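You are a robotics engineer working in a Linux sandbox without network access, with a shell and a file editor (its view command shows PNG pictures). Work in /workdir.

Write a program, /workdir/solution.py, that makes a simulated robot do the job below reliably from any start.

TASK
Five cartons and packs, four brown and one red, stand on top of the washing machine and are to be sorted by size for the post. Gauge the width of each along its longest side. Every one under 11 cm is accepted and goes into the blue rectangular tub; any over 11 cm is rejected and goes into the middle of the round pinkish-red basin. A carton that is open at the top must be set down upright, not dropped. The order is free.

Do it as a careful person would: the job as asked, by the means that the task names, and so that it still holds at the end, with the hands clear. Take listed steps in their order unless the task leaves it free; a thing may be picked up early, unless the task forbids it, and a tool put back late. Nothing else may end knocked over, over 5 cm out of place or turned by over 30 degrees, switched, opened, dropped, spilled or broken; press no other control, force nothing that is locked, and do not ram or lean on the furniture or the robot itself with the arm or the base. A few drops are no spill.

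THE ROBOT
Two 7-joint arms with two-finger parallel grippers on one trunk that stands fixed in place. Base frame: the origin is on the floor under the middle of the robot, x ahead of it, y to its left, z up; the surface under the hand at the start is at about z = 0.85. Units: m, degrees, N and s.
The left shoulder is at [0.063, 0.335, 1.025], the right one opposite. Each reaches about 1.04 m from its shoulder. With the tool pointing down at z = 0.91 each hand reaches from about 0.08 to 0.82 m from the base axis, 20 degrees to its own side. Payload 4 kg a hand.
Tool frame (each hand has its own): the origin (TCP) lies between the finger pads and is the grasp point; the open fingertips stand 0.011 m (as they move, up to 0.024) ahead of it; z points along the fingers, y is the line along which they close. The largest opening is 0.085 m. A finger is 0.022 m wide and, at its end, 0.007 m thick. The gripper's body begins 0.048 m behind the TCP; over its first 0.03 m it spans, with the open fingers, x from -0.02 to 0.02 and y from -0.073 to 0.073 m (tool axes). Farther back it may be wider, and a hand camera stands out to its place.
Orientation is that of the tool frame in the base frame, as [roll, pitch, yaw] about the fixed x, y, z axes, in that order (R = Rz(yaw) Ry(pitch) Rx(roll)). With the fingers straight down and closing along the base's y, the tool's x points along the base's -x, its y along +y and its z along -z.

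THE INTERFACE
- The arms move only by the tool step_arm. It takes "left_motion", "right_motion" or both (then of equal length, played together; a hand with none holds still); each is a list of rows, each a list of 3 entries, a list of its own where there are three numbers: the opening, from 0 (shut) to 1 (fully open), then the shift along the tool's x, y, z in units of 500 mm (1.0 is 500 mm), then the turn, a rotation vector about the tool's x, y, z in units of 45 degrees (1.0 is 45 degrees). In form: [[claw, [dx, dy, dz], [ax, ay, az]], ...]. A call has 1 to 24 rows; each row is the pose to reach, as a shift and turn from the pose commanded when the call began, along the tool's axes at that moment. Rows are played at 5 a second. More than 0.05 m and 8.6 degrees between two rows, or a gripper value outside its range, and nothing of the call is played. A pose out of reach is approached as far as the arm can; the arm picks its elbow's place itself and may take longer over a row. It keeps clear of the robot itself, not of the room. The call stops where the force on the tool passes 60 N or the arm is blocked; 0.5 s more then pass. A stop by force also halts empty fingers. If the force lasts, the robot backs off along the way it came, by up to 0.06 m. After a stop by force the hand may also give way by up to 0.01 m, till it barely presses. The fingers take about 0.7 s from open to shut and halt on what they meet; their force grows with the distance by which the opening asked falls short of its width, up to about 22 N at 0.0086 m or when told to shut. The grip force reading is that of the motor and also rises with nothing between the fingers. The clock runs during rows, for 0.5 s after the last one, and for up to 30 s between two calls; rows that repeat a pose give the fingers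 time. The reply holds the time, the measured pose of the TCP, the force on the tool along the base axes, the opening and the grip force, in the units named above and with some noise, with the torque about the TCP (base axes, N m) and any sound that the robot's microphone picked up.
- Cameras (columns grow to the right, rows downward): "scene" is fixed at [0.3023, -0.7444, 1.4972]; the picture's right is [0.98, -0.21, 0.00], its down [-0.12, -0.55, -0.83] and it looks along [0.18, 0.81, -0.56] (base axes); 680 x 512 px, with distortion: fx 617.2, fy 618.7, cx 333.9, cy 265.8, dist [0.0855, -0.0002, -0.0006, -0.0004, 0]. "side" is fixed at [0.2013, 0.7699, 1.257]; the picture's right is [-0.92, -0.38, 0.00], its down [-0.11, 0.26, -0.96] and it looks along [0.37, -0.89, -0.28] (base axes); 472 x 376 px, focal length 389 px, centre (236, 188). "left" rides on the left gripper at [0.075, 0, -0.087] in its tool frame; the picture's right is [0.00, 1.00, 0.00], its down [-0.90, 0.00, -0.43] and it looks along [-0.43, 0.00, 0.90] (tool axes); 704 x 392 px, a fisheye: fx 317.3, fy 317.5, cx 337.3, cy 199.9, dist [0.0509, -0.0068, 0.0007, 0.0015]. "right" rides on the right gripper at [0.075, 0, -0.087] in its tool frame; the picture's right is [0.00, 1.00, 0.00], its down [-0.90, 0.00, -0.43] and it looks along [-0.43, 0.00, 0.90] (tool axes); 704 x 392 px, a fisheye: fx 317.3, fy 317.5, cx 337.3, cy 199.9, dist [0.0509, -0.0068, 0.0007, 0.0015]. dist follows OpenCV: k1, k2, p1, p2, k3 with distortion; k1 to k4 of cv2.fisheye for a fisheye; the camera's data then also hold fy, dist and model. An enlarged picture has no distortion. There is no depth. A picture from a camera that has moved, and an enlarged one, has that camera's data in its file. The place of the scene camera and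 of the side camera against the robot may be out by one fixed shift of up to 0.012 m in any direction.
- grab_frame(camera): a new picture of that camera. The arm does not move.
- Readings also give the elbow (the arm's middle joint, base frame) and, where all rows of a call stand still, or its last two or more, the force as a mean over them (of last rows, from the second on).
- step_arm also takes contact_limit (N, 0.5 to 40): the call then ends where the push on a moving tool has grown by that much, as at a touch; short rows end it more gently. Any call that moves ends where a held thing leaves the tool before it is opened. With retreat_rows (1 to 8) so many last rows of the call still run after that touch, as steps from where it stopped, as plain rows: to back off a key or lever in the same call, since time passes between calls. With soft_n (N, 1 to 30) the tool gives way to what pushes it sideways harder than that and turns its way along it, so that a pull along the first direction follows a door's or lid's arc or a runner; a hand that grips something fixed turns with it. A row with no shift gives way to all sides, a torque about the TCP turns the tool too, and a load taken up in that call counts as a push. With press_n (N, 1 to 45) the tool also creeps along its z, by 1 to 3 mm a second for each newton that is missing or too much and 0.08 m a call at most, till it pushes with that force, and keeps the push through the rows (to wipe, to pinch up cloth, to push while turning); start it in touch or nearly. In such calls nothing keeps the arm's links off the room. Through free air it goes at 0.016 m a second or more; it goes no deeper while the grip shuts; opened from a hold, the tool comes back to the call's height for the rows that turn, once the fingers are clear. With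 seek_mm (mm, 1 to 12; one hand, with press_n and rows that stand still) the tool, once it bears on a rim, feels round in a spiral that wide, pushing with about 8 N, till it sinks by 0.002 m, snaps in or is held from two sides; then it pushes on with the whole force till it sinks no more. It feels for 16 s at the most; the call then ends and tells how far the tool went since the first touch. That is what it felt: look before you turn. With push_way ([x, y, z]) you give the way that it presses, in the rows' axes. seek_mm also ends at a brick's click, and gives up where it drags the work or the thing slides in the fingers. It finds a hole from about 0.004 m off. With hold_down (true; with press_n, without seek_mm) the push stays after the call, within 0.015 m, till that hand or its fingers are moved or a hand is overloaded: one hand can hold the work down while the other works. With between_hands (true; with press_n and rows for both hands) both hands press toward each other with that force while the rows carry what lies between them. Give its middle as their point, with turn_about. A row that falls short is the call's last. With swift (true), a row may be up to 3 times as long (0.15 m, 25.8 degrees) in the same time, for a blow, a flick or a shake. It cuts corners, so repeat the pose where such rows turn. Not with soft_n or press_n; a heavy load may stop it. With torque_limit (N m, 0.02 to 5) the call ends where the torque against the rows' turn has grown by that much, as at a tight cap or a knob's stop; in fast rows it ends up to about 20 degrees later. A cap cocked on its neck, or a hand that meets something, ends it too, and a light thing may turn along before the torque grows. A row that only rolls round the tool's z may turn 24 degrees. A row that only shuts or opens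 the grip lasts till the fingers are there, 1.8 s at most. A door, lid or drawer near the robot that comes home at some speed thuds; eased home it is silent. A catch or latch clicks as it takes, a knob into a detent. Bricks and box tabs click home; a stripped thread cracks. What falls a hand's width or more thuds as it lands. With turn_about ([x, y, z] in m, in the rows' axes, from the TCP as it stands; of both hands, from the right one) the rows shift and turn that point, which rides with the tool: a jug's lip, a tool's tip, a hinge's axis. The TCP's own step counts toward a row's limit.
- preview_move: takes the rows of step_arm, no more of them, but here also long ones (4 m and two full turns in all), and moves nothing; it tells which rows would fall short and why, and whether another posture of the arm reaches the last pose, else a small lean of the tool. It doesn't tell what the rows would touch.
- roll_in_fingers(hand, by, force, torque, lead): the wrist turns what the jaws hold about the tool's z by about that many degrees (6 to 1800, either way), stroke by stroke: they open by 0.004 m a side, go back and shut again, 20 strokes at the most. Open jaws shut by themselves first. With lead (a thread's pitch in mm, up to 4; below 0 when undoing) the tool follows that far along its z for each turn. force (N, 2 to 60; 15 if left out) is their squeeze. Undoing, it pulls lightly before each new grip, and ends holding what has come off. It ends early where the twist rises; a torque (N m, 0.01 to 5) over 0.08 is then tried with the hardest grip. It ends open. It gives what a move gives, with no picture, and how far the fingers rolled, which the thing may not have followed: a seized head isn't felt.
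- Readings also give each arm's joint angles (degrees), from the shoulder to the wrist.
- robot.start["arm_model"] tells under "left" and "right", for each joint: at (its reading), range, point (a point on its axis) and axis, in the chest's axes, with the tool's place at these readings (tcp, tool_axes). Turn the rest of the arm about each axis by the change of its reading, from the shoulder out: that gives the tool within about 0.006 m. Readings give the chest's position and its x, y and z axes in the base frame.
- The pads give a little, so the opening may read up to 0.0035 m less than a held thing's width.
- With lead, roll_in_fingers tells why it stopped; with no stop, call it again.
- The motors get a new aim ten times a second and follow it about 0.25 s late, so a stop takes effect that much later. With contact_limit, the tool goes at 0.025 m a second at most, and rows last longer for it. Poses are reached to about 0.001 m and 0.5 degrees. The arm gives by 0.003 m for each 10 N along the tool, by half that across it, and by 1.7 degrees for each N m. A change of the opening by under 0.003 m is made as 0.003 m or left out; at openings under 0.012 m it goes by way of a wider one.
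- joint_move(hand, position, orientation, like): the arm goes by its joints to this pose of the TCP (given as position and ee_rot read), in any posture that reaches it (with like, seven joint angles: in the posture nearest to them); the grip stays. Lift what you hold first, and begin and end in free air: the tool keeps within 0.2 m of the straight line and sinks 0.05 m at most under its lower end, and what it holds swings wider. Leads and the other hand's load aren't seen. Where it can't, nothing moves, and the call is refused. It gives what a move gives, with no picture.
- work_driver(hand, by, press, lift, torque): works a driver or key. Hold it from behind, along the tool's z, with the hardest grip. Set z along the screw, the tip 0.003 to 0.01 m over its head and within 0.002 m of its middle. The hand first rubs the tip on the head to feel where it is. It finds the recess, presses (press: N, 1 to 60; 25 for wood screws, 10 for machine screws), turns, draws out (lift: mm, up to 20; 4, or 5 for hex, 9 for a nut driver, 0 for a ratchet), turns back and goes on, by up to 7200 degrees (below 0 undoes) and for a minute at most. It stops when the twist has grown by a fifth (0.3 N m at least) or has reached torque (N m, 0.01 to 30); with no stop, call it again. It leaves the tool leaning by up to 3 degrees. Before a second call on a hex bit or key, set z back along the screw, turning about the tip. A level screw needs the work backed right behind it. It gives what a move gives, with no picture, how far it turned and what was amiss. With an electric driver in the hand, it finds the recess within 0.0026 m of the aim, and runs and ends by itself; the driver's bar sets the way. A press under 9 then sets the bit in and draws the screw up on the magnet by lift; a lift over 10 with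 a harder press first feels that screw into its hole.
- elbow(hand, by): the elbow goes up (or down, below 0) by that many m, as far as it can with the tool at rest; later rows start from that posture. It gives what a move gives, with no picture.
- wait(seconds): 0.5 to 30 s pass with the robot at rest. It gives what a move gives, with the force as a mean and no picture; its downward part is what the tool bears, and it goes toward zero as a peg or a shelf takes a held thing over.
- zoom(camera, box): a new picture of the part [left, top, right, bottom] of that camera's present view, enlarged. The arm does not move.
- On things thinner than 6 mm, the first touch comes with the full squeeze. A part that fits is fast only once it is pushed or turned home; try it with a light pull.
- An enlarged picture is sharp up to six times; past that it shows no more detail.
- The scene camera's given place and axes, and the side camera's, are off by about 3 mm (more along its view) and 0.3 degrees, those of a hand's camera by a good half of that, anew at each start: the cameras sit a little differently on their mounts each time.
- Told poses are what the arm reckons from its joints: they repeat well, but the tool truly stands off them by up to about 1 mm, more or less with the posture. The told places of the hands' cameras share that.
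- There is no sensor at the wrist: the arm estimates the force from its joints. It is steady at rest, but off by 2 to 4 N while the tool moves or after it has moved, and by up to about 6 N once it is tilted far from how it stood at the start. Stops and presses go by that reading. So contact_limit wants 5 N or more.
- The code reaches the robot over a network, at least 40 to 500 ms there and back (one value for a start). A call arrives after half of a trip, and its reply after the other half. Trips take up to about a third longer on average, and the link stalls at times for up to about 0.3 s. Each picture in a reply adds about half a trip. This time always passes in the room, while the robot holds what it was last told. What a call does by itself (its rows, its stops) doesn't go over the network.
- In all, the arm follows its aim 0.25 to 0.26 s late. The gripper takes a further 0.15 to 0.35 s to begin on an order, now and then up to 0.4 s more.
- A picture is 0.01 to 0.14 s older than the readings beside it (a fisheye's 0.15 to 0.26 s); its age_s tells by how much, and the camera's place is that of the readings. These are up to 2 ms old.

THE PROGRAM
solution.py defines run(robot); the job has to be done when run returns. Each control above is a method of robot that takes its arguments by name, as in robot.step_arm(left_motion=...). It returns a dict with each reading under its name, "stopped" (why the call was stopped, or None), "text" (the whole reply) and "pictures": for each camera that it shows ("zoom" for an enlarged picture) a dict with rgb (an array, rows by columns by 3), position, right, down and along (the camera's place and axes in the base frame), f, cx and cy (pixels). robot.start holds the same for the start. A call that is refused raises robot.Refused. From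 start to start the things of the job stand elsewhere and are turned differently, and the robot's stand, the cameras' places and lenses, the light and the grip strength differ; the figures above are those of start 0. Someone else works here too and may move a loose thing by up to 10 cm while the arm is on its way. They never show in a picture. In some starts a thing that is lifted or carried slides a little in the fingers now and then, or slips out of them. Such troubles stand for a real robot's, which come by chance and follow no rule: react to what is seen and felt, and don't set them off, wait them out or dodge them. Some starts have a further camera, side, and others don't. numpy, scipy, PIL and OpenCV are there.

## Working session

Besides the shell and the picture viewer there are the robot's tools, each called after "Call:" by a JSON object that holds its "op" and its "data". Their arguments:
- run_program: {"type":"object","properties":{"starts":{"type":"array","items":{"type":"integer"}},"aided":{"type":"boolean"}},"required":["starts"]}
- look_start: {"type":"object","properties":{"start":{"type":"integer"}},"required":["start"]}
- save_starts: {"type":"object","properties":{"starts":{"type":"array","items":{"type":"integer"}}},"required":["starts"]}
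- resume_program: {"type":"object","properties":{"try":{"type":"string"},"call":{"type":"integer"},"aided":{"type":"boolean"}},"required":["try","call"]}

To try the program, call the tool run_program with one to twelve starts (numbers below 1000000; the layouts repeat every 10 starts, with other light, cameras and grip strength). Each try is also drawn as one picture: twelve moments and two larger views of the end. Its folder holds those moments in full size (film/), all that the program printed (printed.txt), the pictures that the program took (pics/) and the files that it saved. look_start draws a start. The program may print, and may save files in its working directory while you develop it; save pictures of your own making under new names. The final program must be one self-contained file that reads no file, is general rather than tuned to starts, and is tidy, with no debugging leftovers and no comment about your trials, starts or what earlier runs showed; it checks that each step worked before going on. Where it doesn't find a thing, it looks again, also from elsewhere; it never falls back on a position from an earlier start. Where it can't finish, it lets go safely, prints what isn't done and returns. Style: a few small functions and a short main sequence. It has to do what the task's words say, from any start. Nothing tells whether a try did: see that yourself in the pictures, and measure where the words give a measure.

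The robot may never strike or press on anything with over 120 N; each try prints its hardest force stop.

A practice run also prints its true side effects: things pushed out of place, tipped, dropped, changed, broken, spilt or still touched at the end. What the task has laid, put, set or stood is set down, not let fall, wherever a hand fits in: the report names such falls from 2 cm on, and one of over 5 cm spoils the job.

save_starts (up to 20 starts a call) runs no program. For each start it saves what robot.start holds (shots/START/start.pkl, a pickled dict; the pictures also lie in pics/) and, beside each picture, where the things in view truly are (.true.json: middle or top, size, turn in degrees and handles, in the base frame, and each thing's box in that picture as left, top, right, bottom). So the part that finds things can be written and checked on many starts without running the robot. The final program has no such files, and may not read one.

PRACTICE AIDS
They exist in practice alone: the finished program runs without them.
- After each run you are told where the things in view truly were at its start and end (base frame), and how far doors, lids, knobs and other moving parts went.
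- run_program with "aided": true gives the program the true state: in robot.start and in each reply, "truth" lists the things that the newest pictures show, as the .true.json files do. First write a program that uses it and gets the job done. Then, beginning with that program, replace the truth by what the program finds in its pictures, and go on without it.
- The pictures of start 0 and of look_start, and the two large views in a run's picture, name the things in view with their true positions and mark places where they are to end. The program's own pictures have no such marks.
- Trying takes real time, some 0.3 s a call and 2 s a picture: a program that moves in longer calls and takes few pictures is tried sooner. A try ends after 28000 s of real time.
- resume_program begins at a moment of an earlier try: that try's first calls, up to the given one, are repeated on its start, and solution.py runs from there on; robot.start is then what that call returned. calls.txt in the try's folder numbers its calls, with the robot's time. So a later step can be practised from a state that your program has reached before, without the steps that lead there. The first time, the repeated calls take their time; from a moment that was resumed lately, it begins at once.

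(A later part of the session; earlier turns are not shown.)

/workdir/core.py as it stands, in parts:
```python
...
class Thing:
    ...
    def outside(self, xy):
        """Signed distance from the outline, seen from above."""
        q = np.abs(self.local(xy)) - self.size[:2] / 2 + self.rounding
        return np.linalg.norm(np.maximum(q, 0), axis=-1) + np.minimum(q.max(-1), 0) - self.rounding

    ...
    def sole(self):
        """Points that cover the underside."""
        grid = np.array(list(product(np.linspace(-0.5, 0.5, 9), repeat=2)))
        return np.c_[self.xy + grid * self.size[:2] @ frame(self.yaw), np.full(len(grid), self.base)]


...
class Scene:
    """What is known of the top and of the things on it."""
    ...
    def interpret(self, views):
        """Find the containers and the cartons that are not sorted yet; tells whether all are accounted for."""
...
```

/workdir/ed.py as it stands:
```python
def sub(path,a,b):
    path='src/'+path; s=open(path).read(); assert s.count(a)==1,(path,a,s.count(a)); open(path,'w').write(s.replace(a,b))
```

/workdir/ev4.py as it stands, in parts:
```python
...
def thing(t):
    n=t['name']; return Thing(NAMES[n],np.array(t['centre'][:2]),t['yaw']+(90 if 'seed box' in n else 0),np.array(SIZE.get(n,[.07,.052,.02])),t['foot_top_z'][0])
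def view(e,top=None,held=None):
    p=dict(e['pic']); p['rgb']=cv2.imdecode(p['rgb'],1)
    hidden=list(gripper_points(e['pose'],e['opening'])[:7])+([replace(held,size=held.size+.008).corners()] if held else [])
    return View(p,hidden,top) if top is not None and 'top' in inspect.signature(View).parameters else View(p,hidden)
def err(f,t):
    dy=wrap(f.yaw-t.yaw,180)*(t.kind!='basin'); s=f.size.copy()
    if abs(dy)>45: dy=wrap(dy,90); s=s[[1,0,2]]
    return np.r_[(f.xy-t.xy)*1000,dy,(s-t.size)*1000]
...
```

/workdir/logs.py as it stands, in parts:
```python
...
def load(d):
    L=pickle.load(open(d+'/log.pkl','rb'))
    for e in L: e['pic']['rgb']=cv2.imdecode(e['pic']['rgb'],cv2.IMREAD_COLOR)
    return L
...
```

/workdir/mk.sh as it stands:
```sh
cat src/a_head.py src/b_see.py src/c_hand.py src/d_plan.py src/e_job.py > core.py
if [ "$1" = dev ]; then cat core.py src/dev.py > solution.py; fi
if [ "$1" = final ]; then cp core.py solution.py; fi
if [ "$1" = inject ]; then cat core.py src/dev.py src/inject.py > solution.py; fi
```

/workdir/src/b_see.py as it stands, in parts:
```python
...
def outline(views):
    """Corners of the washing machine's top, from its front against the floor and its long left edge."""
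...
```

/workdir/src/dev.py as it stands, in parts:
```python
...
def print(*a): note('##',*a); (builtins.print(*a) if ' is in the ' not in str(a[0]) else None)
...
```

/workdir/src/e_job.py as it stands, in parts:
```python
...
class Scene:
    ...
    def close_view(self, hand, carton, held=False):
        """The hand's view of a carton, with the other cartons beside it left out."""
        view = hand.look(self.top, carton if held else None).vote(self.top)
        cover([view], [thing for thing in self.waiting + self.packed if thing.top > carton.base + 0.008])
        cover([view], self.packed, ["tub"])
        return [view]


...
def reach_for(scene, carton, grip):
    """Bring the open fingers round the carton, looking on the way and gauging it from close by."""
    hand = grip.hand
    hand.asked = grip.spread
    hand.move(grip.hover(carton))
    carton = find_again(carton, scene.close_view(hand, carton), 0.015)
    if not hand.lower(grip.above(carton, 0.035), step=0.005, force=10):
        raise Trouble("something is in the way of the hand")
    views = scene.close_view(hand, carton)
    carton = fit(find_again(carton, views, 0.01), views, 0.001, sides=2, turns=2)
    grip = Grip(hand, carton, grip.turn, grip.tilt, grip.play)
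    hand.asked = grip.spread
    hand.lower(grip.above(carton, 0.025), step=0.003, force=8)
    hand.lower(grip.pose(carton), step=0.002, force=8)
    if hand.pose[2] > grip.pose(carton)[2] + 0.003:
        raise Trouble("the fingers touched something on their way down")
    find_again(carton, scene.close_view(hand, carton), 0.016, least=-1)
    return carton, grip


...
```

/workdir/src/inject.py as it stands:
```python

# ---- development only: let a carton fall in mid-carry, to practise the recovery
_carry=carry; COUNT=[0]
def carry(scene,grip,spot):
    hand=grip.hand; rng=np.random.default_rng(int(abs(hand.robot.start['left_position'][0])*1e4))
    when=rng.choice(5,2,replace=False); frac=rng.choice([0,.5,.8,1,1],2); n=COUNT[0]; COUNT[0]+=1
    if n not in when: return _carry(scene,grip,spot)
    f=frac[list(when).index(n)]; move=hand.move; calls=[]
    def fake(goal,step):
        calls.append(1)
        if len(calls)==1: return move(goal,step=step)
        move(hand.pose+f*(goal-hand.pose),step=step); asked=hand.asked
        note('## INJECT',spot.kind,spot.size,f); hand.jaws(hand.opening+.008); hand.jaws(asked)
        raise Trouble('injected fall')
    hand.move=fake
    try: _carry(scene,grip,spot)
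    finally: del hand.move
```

```bash
cd /workdir && for s in 53 42; do grep -A1 -E "JOINT" runs/024_start$s/details.txt | cut -c1-220; grep "^\[0" runs/024_start$s/details.txt | cut -c1-160; done; cat > ev7.py <<'E'
from ev4 import *
SETS={'12':[0,1],'123':[0,1,2],'124':[0,1,3],'125':[0,1,4],'1234':[0,1,2,3],'14':[0,3]}
def one(d):
    L=pickle.load(open(d+'/log.pkl','rb')); V=[view(e) for e in L]; top=outline(V[:4]); T={k:thing(t) for k,t in L[-1]['truth'].items()}; out=[]
    for name,S in SETS.items():
        s=Scene.__new__(Scene); s.top=top; s.tub=s.basin=None; s.waiting=[]; s.packed=[]; s.rejected=[]
        s.interpret([V[2*i+j] for i in S for j in(0,1)]); E=[]
        for f in s.waiting:
            k=min(T,key=lambda k:np.linalg.norm(T[k].xy-f.xy)+(T[k].kind!=f.kind)); E.append(err(f,T[k]))
        E=np.abs(E); gap=min(b.outside(a.sole()[:,:2]).min() for a in s.waiting for b in s.waiting if a is not b)
        out.append('%s: n%d xy%.0f yaw%.0f sz%.0f gap%.0f'%(name,len(E),E[:,:2].max(),E[:,2].max(),E[:,3:].max(),gap*1000))
    print(d[9:],' | '.join(out),flush=True)
if __name__=='__main__': Pool(2).map(one,sorted(glob.glob('runs/024*')),1)
E
python ev7.py
```

```text
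JOINT MOVE {'hand': 'right', 'position': [0.4, -0.12, 1.16], 'orientation': [-180.0, 7.999999999999998, -115.00000000000003], 'like': [28.8903408058224, 6.95826527469621, 0.0, 78.64280806887717, 0.0, 87.92821974279234, -
[29.7, 6.8, 2.4, 78.8, -5.2, 87.9, -142.4] None
[0.4, 0.12, 1.16, 295, 8] [[46.0, 7.0, 22.0, 79.0, -8.0, 89.0, -139.0], [30.0, 7.0, 2.0, 79.0, -5.0, 88.0, -142.0]]
[0.47, 0.34, 1.15, 295, 12] [[22.0, 11.0, 41.0, 78.0, -19.0, 91.0, -97.0], [0.0, 10.0, 13.0, 78.0, -14.0, 90.0, -103.0]]
[0.48, 0.24, 1.08, 190, 0] [[25.0, 16.0, 18.0, 81.0, -5.0, 83.0, -17.0], [7.0, 16.0, -7.0, 81.0, 2.0, 83.0, -24.0]]
[0.52, 0.17, 1.04, 300, 15] [[39.0, 19.0, 37.0, 90.0, -26.0, 68.0, -116.0], [20.0, 18.0, 12.0, 89.0, -16.0, 65.0, -124.0]]
[0.56, 0.13, 1.02, 290, 0] [[40.0, 35.0, 36.0, 67.0, -20.0, 84.0, -118.0], [28.0, 33.0, 11.0, 66.0, -6.0, 81.0, -127.0]]
JOINT MOVE {'hand': 'left', 'position': [0.4, 0.12, 1.16], 'orientation': [180.0, 7.999999999999998, 115.00000000000003], 'like': [28.8903408058224, 6.95826527469621, 0.0, 78.64280806887717, 0.0, 87.92821974279234, -143.
[29.6, 6.8, 2.1, 78.8, -5.1, 88.0, -142.6] None
--
JOINT MOVE {'hand': 'right', 'position': [0.47, -0.34, 1.15], 'orientation': [-180.0, 12.000000000000004, -115.00000000000003], 'like': [-9.479994185576615, 9.750726986098632, 0.0, 77.82030658745025, 0.0, 89.190537927361
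[-15.1, 10.5, -6.5, 77.0, -10.1, 89.3, -106.2] None
[0.4, 0.12, 1.16, 295, 8] [[30.0, 7.0, 2.0, 79.0, -5.0, 88.0, -143.0], [57.0, 7.0, 34.0, 79.0, -9.0, 89.0, -138.0]]
[0.47, 0.34, 1.15, 295, 12] [[1.0, 10.0, 14.0, 77.0, -14.0, 90.0, -102.0], [-15.0, 10.0, -6.0, 77.0, -10.0, 89.0, -106.0]]
[0.48, 0.24, 1.08, 190, 0] [[8.0, 16.0, -6.0, 81.0, 2.0, 83.0, -24.0], [-8.0, 18.0, -28.0, 80.0, 8.0, 83.0, -30.0]]
[0.52, 0.17, 1.04, 300, 15] [[21.0, 17.0, 12.0, 89.0, -16.0, 65.0, -124.0], [6.0, 18.0, -9.0, 88.0, -9.0, 64.0, -130.0]]
[0.56, 0.13, 1.02, 290, 0] [[28.0, 33.0, 12.0, 67.0, -6.0, 81.0, -127.0], [18.0, 33.0, -7.0, 66.0, 4.0, 81.0, -135.0]]
start23 12: n4 xy32 yaw10 sz67 gap54 | 123: n5 xy4 yaw1 sz6 gap17 | 124: n5 xy3 yaw1 sz5 gap17 | 125: n5 xy3 yaw0 sz6 gap19 | 1234: n5 xy3 yaw0 sz5 gap17 | 14: n5 xy3 yaw1 sz5 gap19
start42 12: n5 xy2 yaw1 sz7 gap26 | 123: n5 xy3 yaw1 sz7 gap25 | 124: n5 xy3 yaw0 sz6 gap26 | 125: n5 xy3 yaw1 sz6 gap25 | 1234: n5 xy2 yaw0 sz7 gap26 | 14: n5 xy3 yaw0 sz7 gap25
start53 12: n4 xy22 yaw6 sz45 gap51 | 123: n5 xy3 yaw5 sz7 gap12 | 124: n5 xy3 yaw1 sz5 gap14 | 125: n5 xy4 yaw1 sz8 gap15 | 1234: n5 xy5 yaw5 sz6 gap11 | 14: n4 xy28 yaw11 sz53 gap51
start60 12: n5 xy5 yaw1 sz7 gap35 | 123: n5 xy3 yaw1 sz6 gap34 | 124: n5 xy6 yaw3 sz9 gap33 | 125: n5 xy6 yaw2 sz6 gap33 | 1234: n5 xy4 yaw3 sz7 gap33 | 14: n5 xy6 yaw2 sz8 gap31
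start63 12: n5 xy2 yaw1 sz6 gap16 | 123: n5 xy3 yaw1 sz5 gap16 | 124: n5 xy2 yaw1 sz5 gap17 | 125: n5 xy2 yaw1 sz5 gap17 | 1234: n5 xy3 yaw1 sz5 gap16 | 14: n5 xy3 yaw1 sz5 gap18
start67 12: n5 xy3 yaw1 sz8 gap21 | 123: n5 xy3 yaw2 sz8 gap21 | 124: n5 xy3 yaw1 sz7 gap22 | 125: n5 xy3 yaw1 sz7 gap22 | 1234: n5 xy3 yaw1 sz7 gap20 | 14: n5 xy3 yaw1 sz8 gap21
start73 12: n5 xy3 yaw1 sz7 gap18 | 123: n5 xy2 yaw1 sz6 gap18 | 124: n5 xy3 yaw1 sz6 gap16 | 125: n5 xy2 yaw0 sz7 gap19 | 1234: n5 xy2 yaw1 sz6 gap17 | 14: n5 xy23 yaw16 sz45 gap-22
start83 12: n5 xy5 yaw2 sz6 gap21 | 123: n5 xy4 yaw1 sz7 gap20 | 124: n4 xy38 yaw6 sz69 gap54 | 125: n5 xy3 yaw1 sz7 gap21 | 1234: n5 xy4 yaw1 sz5 gap15 | 14: n5 xy4 yaw2 sz7 gap16
```

```bash
cd /workdir && python - <<'E'
from ed import sub
sub('e_job.py','''scene.close_view(hand, carton), 0.015)''','''scene.close_view(hand, carton), 0.015, least=0.3)''')
E
sed -i 's/f.function not in(.look.,.close_view.,.<listcomp>.)/f.function not in("look","close_view","<listcomp>")/' src/dev.py; sh mk.sh inject; python -c "import solution"; rm -f details.txt
```

```text
(no output)
```

Call:
{"op": "run_program", "data": {"starts": [51,52,56,57,58,59], "aided": true}}

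```text
start 51: the program ran to its end; ended at 602 s after 267 calls; force stops 0; side effects: none; picture: runs/025_start51/film.png
truly, at the start (base frame, m): tea box middle [0.53, -0.045, 0.889], turned 167.0 degrees; plastic basin middle [0.849, 0.177, 0.899], turned -6.0 degrees; bean seed box middle [0.454, 0.218, 0.86], turned 42.0 degrees; plastic tub middle [0.551, -0.218, 0.877], turned -5.0 degrees; pea seed box middle [0.613, 0.196, 0.86], turned -170.0 degrees; carrot seed box middle [0.652, 0.069, 0.86], turned -134.0 degrees; poppy seed parcel middle [0.512, 0.096, 0.884], turned 9.0 degrees; washing machine program dial middle [0.401, -0.023, 0.776], turned to -0.0 degrees (shut 0.0, open 315.0); washing machine soap drawer middle [0.492, 0.158, 0.77], slid to 0.0 (shut 0.0, open 0.2)
truly, at the end (base frame, m): tea box middle [0.853, 0.176, 0.905], turned 168.0 degrees; plastic basin middle [0.852, 0.178, 0.899], turned -6.0 degrees; bean seed box middle [0.507, -0.214, 0.864], turned -5.0 degrees; plastic tub middle [0.552, -0.219, 0.877], turned -5.0 degrees; pea seed box middle [0.562, -0.22, 0.884], turned 175.0 degrees; carrot seed box middle [0.563, -0.22, 0.864], turned 175.0 degrees; poppy seed parcel middle [0.615, -0.223, 0.888], turned 85.0 degrees; bottle cap middle [0.77, -0.388, 1.064], turned -20.0 degrees; small water bottle middle [0.77, -0.388, 0.964], turned -20.0 degrees; paper cup middle [0.74, -0.235, 0.898], turned -10.0 degrees; washing machine soap drawer middle [0.492, 0.158, 0.77], slid to 0.0 (shut 0.0, open 0.2); metal trivet middle [0.775, -0.215, 0.854], turned 4.0 degrees
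truly, parts that move: washing machine program dial turns from 0 (shut) to 315 (open) degrees: -0 at the start, -0 to -0 on the way, -0 at the end; washing machine soap drawer slides from 0 (shut) to 200 (open) mm: 0 at the start, 0 to 0 on the way, 0 at the end; washing machine start button slides from 0 (shut) to 2 (open) mm: -0 at the start, -0 to -0 on the way, -0 at the end
the left hand did not get there (stopped in row 3 (left hand): the held thing left the tool; the commanded pose is now the measured one)
the left hand did not get there (stopped in row 3 (left hand): the held thing left the tool; the commanded pose is now the measured one)

start 52: the program ran to its end; ended at 383 s after 188 calls; force stops 0; side effects: none; picture: runs/025_start52/film.png
truly, at the start (base frame, m): tea box middle [0.517, -0.047, 0.889], turned -7.0 degrees; plastic basin middle [0.805, 0.12, 0.899], turned 0.0 degrees; bean seed box middle [0.513, 0.2, 0.86], turned -161.0 degrees; plastic tub middle [0.482, -0.209, 0.877], turned 171.0 degrees; pea seed box middle [0.628, 0.279, 0.86], turned 24.0 degrees; carrot seed box middle [0.639, 0.139, 0.86], turned -13.0 degrees; poppy seed parcel middle [0.538, 0.054, 0.884], turned -125.0 degrees; washing machine program dial middle [0.351, 0.027, 0.776], turned to -0.0 degrees (shut 0.0, open 315.0); paper cup middle [0.69, -0.185, 0.898], turned -10.0 degrees; washing machine start button middle [0.359, -0.233, 0.76], slid to -0.0 (shut 0.0, open 0.002)
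truly, at the end (base frame, m): tea box middle [0.81, 0.119, 0.905], turned -16.0 degrees; plastic basin middle [0.81, 0.119, 0.899], turned 0.0 degrees; bean seed box middle [0.487, -0.215, 0.864], turned 172.0 degrees; plastic tub middle [0.481, -0.211, 0.877], turned 173.0 degrees; pea seed box middle [0.463, -0.212, 0.884], turned -9.0 degrees; carrot seed box middle [0.431, -0.205, 0.864], turned -12.0 degrees; poppy seed parcel middle [0.542, -0.222, 0.888], turned -97.0 degrees; bottle cap middle [0.72, -0.338, 1.064], turned -20.0 degrees; small water bottle middle [0.72, -0.338, 0.964], turned -20.0 degrees; paper cup middle [0.69, -0.185, 0.898], turned -10.0 degrees; washing machine soap drawer middle [0.442, 0.208, 0.77], slid to 0.0 (shut 0.0, open 0.2); washing machine start button middle [0.359, -0.233, 0.76], slid to -0.0 (shut 0.0, open 0.002); metal trivet middle [0.725, -0.165, 0.854], turned 4.0 degrees; standing mirror middle [0.846, -0.527, 1.084], turned -92.0 degrees
truly, parts that move: washing machine program dial turns from 0 (shut) to 315 (open) degrees: -0 at the start, -0 to -0 on the way, -0 at the end; washing machine start button slides from 0 (shut) to 2 (open) mm: -0 at the start, -0 to -0 on the way, -0 at the end; washing machine soap drawer slides from 0 (shut) to 200 (open) mm: 0 at the start, 0 to 0 on the way, 0 at the end
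injected fall
injected fall

start 56: the program ran to its end; ended at 469 s after 205 calls; force stops 0; side effects: none; picture: runs/025_start56/film.png
truly, at the start (base frame, m): tea box middle [0.578, -0.033, 0.889], turned -160.0 degrees; plastic basin middle [0.802, 0.065, 0.899], turned 179.0 degrees; bean seed box middle [0.506, 0.205, 0.86], turned -166.0 degrees; plastic tub middle [0.549, -0.23, 0.877], turned 83.0 degrees; pea seed box middle [0.595, 0.24, 0.86], turned 81.0 degrees; carrot seed box middle [0.59, 0.1, 0.86], turned -103.0 degrees; poppy seed parcel middle [0.484, 0.088, 0.884], turned 2.0 degrees; washing machine soap drawer middle [0.492, 0.158, 0.77], slid to 0.0 (shut 0.0, open 0.2); washing machine program dial middle [0.401, -0.023, 0.776], turned to -0.0 degrees (shut 0.0, open 315.0)
truly, at the end (base frame, m): tea box middle [0.801, 0.067, 0.905], turned 160.0 degrees; plastic basin middle [0.8, 0.067, 0.899], turned 180.0 degrees; bean seed box middle [0.55, -0.233, 0.864], turned 83.0 degrees; plastic tub middle [0.548, -0.234, 0.877], turned 84.0 degrees; pea seed box middle [0.555, -0.18, 0.864], turned 84.0 degrees; carrot seed box middle [0.55, -0.213, 0.884], turned -96.0 degrees; poppy seed parcel middle [0.546, -0.293, 0.888], turned -11.0 degrees; bottle cap middle [0.77, -0.388, 1.064], turned -20.0 degrees; small water bottle middle [0.77, -0.388, 0.964], turned -20.0 degrees; paper cup middle [0.74, -0.235, 0.898], turned -10.0 degrees; washing machine soap drawer middle [0.492, 0.158, 0.77], slid to 0.0 (shut 0.0, open 0.2); metal trivet middle [0.775, -0.215, 0.854], turned 4.0 degrees
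truly, parts that move: washing machine soap drawer slides from 0 (shut) to 200 (open) mm: 0 at the start, 0 to 0 on the way, 0 at the end; washing machine program dial turns from 0 (shut) to 315 (open) degrees: -0 at the start, -0 to -0 on the way, -0 at the end; washing machine start button slides from 0 (shut) to 2 (open) mm: -0 at the start, -0 to -0 on the way, -0 at the end; washing machine door turns from 0 (shut) to 130 (open) degrees: 0 at the start, 0 to 0 on the way, 0 at the end
the red carton is not where it was expected
injected fall
injected fall

start 57: the program ran to its end; ended at 557 s after 231 calls; force stops 0; side effects: none; picture: runs/025_start57/film.png
truly, at the start (base frame, m): tea box middle [0.54, -0.02, 0.889], turned 0.0 degrees; plastic basin middle [0.852, 0.201, 0.899], turned 94.0 degrees; bean seed box middle [0.534, 0.212, 0.86], turned 10.0 degrees; plastic tub middle [0.56, -0.162, 0.877], turned 9.0 degrees; pea seed box middle [0.625, 0.265, 0.86], turned 94.0 degrees; carrot seed box middle [0.717, -0.02, 0.86], turned -107.0 degrees; poppy seed parcel middle [0.501, 0.078, 0.884], turned -55.0 degrees; washing machine program dial middle [0.401, 0.027, 0.776], turned to -0.0 degrees (shut 0.0, open 315.0); washing machine start button middle [0.409, -0.233, 0.76], slid to -0.0 (shut 0.0, open 0.002)
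truly, at the end (base frame, m): tea box middle [0.851, 0.202, 0.905], turned -10.0 degrees; plastic basin middle [0.851, 0.202, 0.899], turned 94.0 degrees; bean seed box middle [0.552, -0.146, 0.864], turned 7.0 degrees; plastic tub middle [0.566, -0.145, 0.877], turned 7.0 degrees; pea seed box middle [0.551, -0.145, 0.884], turned 7.0 degrees; carrot seed box middle [0.548, -0.147, 0.904], turned -173.0 degrees; poppy seed parcel middle [0.613, -0.124, 0.89], turned 45.0 degrees; bottle cap middle [0.77, -0.338, 1.064], turned -20.0 degrees; small water bottle middle [0.77, -0.338, 0.964], turned -20.0 degrees; paper cup middle [0.74, -0.185, 0.898], turned -10.0 degrees; washing machine soap drawer middle [0.492, 0.208, 0.77], slid to 0.0 (shut 0.0, open 0.2)
truly, parts that move: washing machine program dial turns from 0 (shut) to 315 (open) degrees: -0 at the start, -0 to -0 on the way, -0 at the end; washing machine start button slides from 0 (shut) to 2 (open) mm: -0 at the start, -0 to -0 on the way, -0 at the end; washing machine soap drawer slides from 0 (shut) to 200 (open) mm: 0 at the start, 0 to 0 on the way, 0 at the end
injected fall
injected fall
the brown carton is not where it was expected

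start 58: the program ran to its end; ended at 407 s after 185 calls; force stops 0; side effects: none; picture: runs/025_start58/film.png
truly, at the start (base frame, m): tea box middle [0.493, -0.088, 0.889], turned -3.0 degrees; plastic basin middle [0.841, 0.127, 0.899], turned 86.0 degrees; bean seed box middle [0.477, 0.148, 0.86], turned -114.0 degrees; plastic tub middle [0.514, -0.234, 0.877], turned 177.0 degrees; pea seed box middle [0.576, 0.178, 0.86], turned 180.0 degrees; carrot seed box middle [0.641, 0.032, 0.86], turned 176.0 degrees; poppy seed parcel middle [0.526, 0.054, 0.884], turned 148.0 degrees; washing machine soap drawer middle [0.492, 0.158, 0.77], slid to 0.0 (shut 0.0, open 0.2); washing machine program dial middle [0.401, -0.023, 0.776], turned to -0.0 degrees (shut 0.0, open 315.0); washing machine power button middle [0.409, -0.178, 0.76], slid to -0.0 (shut 0.0, open 0.002); washing machine start button middle [0.409, -0.283, 0.76], slid to -0.0 (shut 0.0, open 0.002); bottle cap middle [0.77, -0.388, 1.064], turned -20.0 degrees; paper cup middle [0.74, -0.235, 0.898], turned -10.0 degrees
truly, at the end (base frame, m): tea box middle [0.844, 0.128, 0.905], turned -15.0 degrees; plastic basin middle [0.843, 0.128, 0.899], turned 86.0 degrees; bean seed box middle [0.485, -0.224, 0.864], turned -177.0 degrees; plastic tub middle [0.517, -0.219, 0.877], turned -176.0 degrees; pea seed box middle [0.478, -0.225, 0.904], turned -176.0 degrees; carrot seed box middle [0.48, -0.226, 0.884], turned -176.0 degrees; poppy seed parcel middle [0.539, -0.197, 0.89], turned 79.0 degrees; bottle cap middle [0.77, -0.388, 1.064], turned -20.0 degrees; small water bottle middle [0.77, -0.388, 0.964], turned -20.0 degrees; paper cup middle [0.74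, -0.235, 0.898], turned -10.0 degrees; washing machine soap drawer middle [0.492, 0.158, 0.77], slid to 0.0 (shut 0.0, open 0.2); metal trivet middle [0.775, -0.215, 0.854], turned 4.0 degrees
truly, parts that move: washing machine soap drawer slides from 0 (shut) to 200 (open) mm: 0 at the start, 0 to 0 on the way, 0 at the end; washing machine program dial turns from 0 (shut) to 315 (open) degrees: -0 at the start, -0 to -0 on the way, -0 at the end; washing machine power button slides from 0 (shut) to 2 (open) mm: -0 at the start, -0 to -0 on the way, -0 at the end; washing machine start button slides from 0 (shut) to 2 (open) mm: -0 at the start, -0 to -0 on the way, -0 at the end
injected fall
injected fall

start 59: the program ran to its end; ended at 615 s after 238 calls; force stops 0; side effects: tea box was dropped, not set down; picture: runs/025_start59/film.png
truly, at the start (base frame, m): tea box middle [0.54, -0.07, 0.889], turned 0.0 degrees; plastic basin middle [0.879, 0.079, 0.899], turned -179.0 degrees; bean seed box middle [0.503, 0.229, 0.86], turned 30.0 degrees; plastic tub middle [0.57, -0.225, 0.877], turned -92.0 degrees; pea seed box middle [0.691, 0.249, 0.86], turned 101.0 degrees; carrot seed box middle [0.645, 0.05, 0.86], turned -157.0 degrees; poppy seed parcel middle [0.519, 0.03, 0.884], turned -63.0 degrees; washing machine program dial middle [0.401, -0.023, 0.776], turned to -0.0 degrees (shut 0.0, open 315.0); washing machine soap drawer middle [0.492, 0.158, 0.77], slid to 0.0 (shut 0.0, open 0.2)
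truly, at the end (base frame, m): tea box middle [0.877, 0.082, 0.905], turned -16.0 degrees; plastic basin middle [0.875, 0.082, 0.899], turned -179.0 degrees; bean seed box middle [0.571, -0.232, 0.864], turned -93.0 degrees; plastic tub middle [0.57, -0.225, 0.877], turned -93.0 degrees; pea seed box middle [0.572, -0.21, 0.884], turned 87.0 degrees; carrot seed box middle [0.572, -0.176, 0.864], turned 87.0 degrees; poppy seed parcel middle [0.569, -0.285, 0.888], turned -3.0 degrees; paper cup middle [0.74, -0.235, 0.898], turned -10.0 degrees; washing machine soap drawer middle [0.492, 0.158, 0.77], slid to 0.0 (shut 0.0, open 0.2); metal trivet middle [0.775, -0.215, 0.854], turned 4.0 degrees; washing machine program dial middle [0.401, -0.023, 0.776], turned to -0.0 degrees (shut 0.0, open 315.0); bottle cap middle [0.77, -0.388, 1.064], turned -20.0 degrees; small water bottle middle [0.77, -0.388, 0.964], turned -20.0 degrees; drinking glass middle [0.925, -0.28, 0.9], turned 0.0 degrees
truly, parts that move: washing machine program dial turns from 0 (shut) to 315 (open) degrees: -0 at the start, -0 to -0 on the way, -0 at the end; washing machine soap drawer slides from 0 (shut) to 200 (open) mm: 0 at the start, 0 to 0 on the way, 0 at the end; washing machine start button slides from 0 (shut) to 2 (open) mm: -0 at the start, -0 to -0 on the way, -0 at the end
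injected fall
injected fall
not done: 1 red of 1 not sorted
```

```bash
cd /workdir && grep -nE "PLAN|carry|fake|##|truth|clench" runs/025_start51/details.txt | sed -E 's/ J \[[^]]*\]//' | grep -v "sq 0\.[0-9] F.*\] *$" | cut -c1-200 | head -50
```

```text
12:PLAN brown xy [0.513 0.093] yaw 9 size [68. 44. 67.] base 0.850 | poppy seed parcel err [ 1. -3.] -0.3 right 90 0 0.022 room 0.039 cpu 0.3
25:       45.6 jaws/clench r 4 [0.5125, 0.0937, 0.8929] ask 0.0722 open 0.0729 sq 1.2 F [-0.9, 0.5, 0.6] 
26:       47.6 jaws/clench r 4 [0.5124, 0.0937, 0.8931] ask 0.0690 open 0.0729 sq 20.9 F [-2.2, 1.1, 0.9] 
27:       49.6 carry/carry r 6 [0.5124, 0.0931, 0.9939] ask 0.0690 open 0.0725 sq 20.6 F [-1.4, 0.1, -5.0] 
28:       53.2 carry/carry r 14 [0.6163, -0.2235, 0.994] ask 0.0690 open 0.0725 sq 20.4 F [-0.4, 1.9, -1.6] 
29:   truth deliver poppy seed parcel [0.512, 0.096, 0.884] 9.0 -> [0.614, -0.223, 0.985] 86.0 tilt 0 [0.951, 1.02]
35:   truth deliver poppy seed parcel [0.614, -0.223, 0.985] 86.0 -> [0.613, -0.223, 0.888] 86.0 tilt 0 [0.854, 0.922]
36:## a brown carton of 7.4 cm is in the tub
48:PLAN red xy [ 0.531 -0.05 ] yaw -13 size [134.  62.  81.] base 0.850 | tea box err [ 1. -5.] 0.1 left 180 -30 0.022 room 0.030 cpu 0.1
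60:      111.7 jaws/clench l 4 [0.5283, -0.0507, 0.9033] ask 0.0754 open 0.0757 sq 1.2 F [1.0, 0.6, 4.1] 
62:      114.8 jaws/clench l 4 [0.5283, -0.0516, 0.9042] ask 0.0690 open 0.0683 sq 3.0 F [2.2, -0.6, 3.8] 
63:      116.8 jaws/clench l 4 [0.5285, -0.0514, 0.9052] ask 0.0658 open 0.0671 sq 5.7 F [1.1, -0.6, 4.5] 
64:      118.0 fake/carry l 7 [0.5278, -0.0506, 0.9353] ask 0.0658 open 0.0655 sq 0.8 F [2.5, 1.3, 0.2] stopped in row 3 (left hand): the held thing left the tool; the comman
65:## the left hand did not get there (stopped in row 3 (left hand): the held thing left the tool; the commanded pose is now the measured one)
70:   truth survey tea box [0.53, -0.045, 0.889] 167.0 -> [0.531, -0.051, 0.889] 167.0 tilt 0 [0.85, 0.928]
80:PLAN red xy [ 0.532 -0.056] yaw 167 size [134.  63.  82.] base 0.850 | tea box err [ 1. -5.] -0.5 left 0 -30 0.022 room 0.024 cpu 0.1
94:      169.5 jaws/clench l 4 [0.5313, -0.0562, 0.9042] ask 0.0690 open 0.0686 sq 3.3 F [2.1, -0.2, 4.0] 
95:      171.2 jaws/clench l 4 [0.5315, -0.0566, 0.9049] ask 0.0658 open 0.0671 sq 5.3 F [1.6, -0.1, 4.9] 
96:      172.5 fake/carry l 7 [0.5315, -0.0563, 0.9308] ask 0.0658 open 0.0655 sq 0.0 F [1.5, -0.8, 0.8] stopped in row 3 (left hand): the held thing left the tool; the comman
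97:## the left hand did not get there (stopped in row 3 (left hand): the held thing left the tool; the commanded pose is now the measured one)
102:   truth survey tea box [0.531, -0.051, 0.889] 167.0 -> [0.532, -0.054, 0.889] 166.0 tilt 0 [0.85, 0.928]
112:PLAN red xy [ 0.532 -0.06 ] yaw -14 size [134.  63.  82.] base 0.850 | tea box err [ 0. -6.] 0.0 left 180 0 0.022 room 0.030 cpu 0.1
128:      227.0 jaws/clench l 4 [0.5341, -0.0611, 0.904] ask 0.0626 open 0.0651 sq 7.7 F [-0.9, 0.4, 1.6] 
129:      229.5 carry/carry l 5 [0.5336, -0.0617, 0.9775] ask 0.0626 open 0.0647 sq 7.8 F [0.8, -0.1, -1.7] 
130:      230.9 carry/carry l 3 [0.5399, -0.0396, 0.9779] ask 0.0626 open 0.0647 sq 7.5 F [1.0, -0.2, -1.5] 
135:   truth deliver tea box [0.532, -0.054, 0.889] 166.0 -> [0.537, -0.038, 0.889] 166.0 tilt 0 [0.85, 0.928]
147:PLAN red xy [ 0.537 -0.043] yaw 166 size [134.  63.  82.] base 0.850 | tea box err [-0. -5.] -0.0 left 180 0 0.022 room 0.035 cpu 0.1
164:      297.8 jaws/clench l 4 [0.5352, -0.0422, 0.903] ask 0.0626 open 0.0647 sq 8.6 F [-0.2, 0.9, 2.8] 
165:      299.3 carry/carry l 4 [0.5349, -0.0417, 0.9433] ask 0.0626 open 0.0647 sq 8.4 F [-0.6, -0.9, -2.5] 
166:      300.7 carry/carry l 3 [0.54, -0.0397, 0.9422] ask 0.0626 open 0.0647 sq 8.2 F [-0.5, -1.0, -0.8] 
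171:   truth deliver tea box [0.537, -0.038, 0.889] 166.0 -> [0.541, -0.04, 0.889] 166.0 tilt 0 [0.85, 0.928]
184:PLAN red xy [ 0.541 -0.045] yaw -15 size [134.  62.  82.] base 0.850 | tea box err [ 0. -5.] -0.6 left 180 -30 0.022 room 0.034 cpu 0.1
199:      367.3 jaws/clench l 4 [0.5403, -0.0458, 0.9056] ask 0.0658 open 0.0663 sq 3.2 F [2.2, 0.9, 4.5] 
200:      369.1 jaws/clench l 4 [0.5405, -0.0456, 0.9065] ask 0.0626 open 0.0651 sq 9.7 F [2.9, -0.2, 5.7] 
201:      371.2 carry/carry l 7 [0.5401, -0.0462, 1.0191] ask 0.0626 open 0.0647 sq 8.2 F [1.4, 0.2, -1.1] 
202:      375.4 carry/carry l 16 [0.8525, 0.1759, 1.0211] ask 0.0626 open 0.0647 sq 8.0 F [1.2, -0.9, 1.5] 
203:   truth deliver tea box [0.541, -0.04, 0.889] 166.0 -> [0.853, 0.177, 1.004] 169.0 tilt 1 [0.964, 1.043]
209:   truth deliver tea box [0.853, 0.177, 1.004] 169.0 -> [0.853, 0.176, 0.905] 168.0 tilt 1 [0.865, 0.945]
210:   truth deliver plastic basin [0.849, 0.177, 0.899] -6.0 -> [0.852, 0.178, 0.899] -6.0 tilt 0 [0.85, 0.949]
211:## a red carton of 13.6 cm is in the basin
222:PLAN brown xy [0.653 0.066] yaw 135 size [69. 49. 17.] base 0.850 | carrot seed box err [ 1. -3.] -0.5 left 90 -20 0.022 room 0.044 cpu 1.8
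235:      433.1 jaws/clench l 4 [0.6496, 0.0637, 0.8771] ask 0.0690 open 0.0698 sq 1.4 F [1.2, -0.9, 2.0] 
236:      435.2 jaws/clench l 4 [0.6498, 0.0635, 0.8774] ask 0.0658 open 0.069 sq 9.4 F [0.9, -0.9, 2.5] 
237:      437.3 carry/carry l 6 [0.6503, 0.0645, 0.9675] ask 0.0658 open 0.069 sq 9.6 F [2.2, 1.1, 0.1] 
238:      440.7 carry/carry l 13 [0.5577, -0.2209, 0.9677] ask 0.0658 open 0.069 sq 9.4 F [1.0, 1.1, 0.7] 
239:   truth deliver carrot seed box [0.652, 0.069, 0.86] -134.0 -> [0.563, -0.22, 0.949] 175.0 tilt 0 [0.939, 0.96]
245:   truth deliver carrot seed box [0.563, -0.22, 0.949] 175.0 -> [0.563, -0.219, 0.864] 175.0 tilt 0 [0.854, 0.874]
246:## a brown carton of 7.0 cm is in the tub
257:PLAN brown xy [0.456 0.216] yaw 132 size [69. 50. 20.] base 0.850 | bean seed box err [ 2. -2.] 0.1 left 90 -20 0.022 room 0.087 cpu 2.4
271:      500.7 jaws/clench l 4 [0.4523, 0.2138, 0.8767] ask 0.0658 open 0.0686 sq 9.7 F [1.8, 0.3, 2.6] 
```

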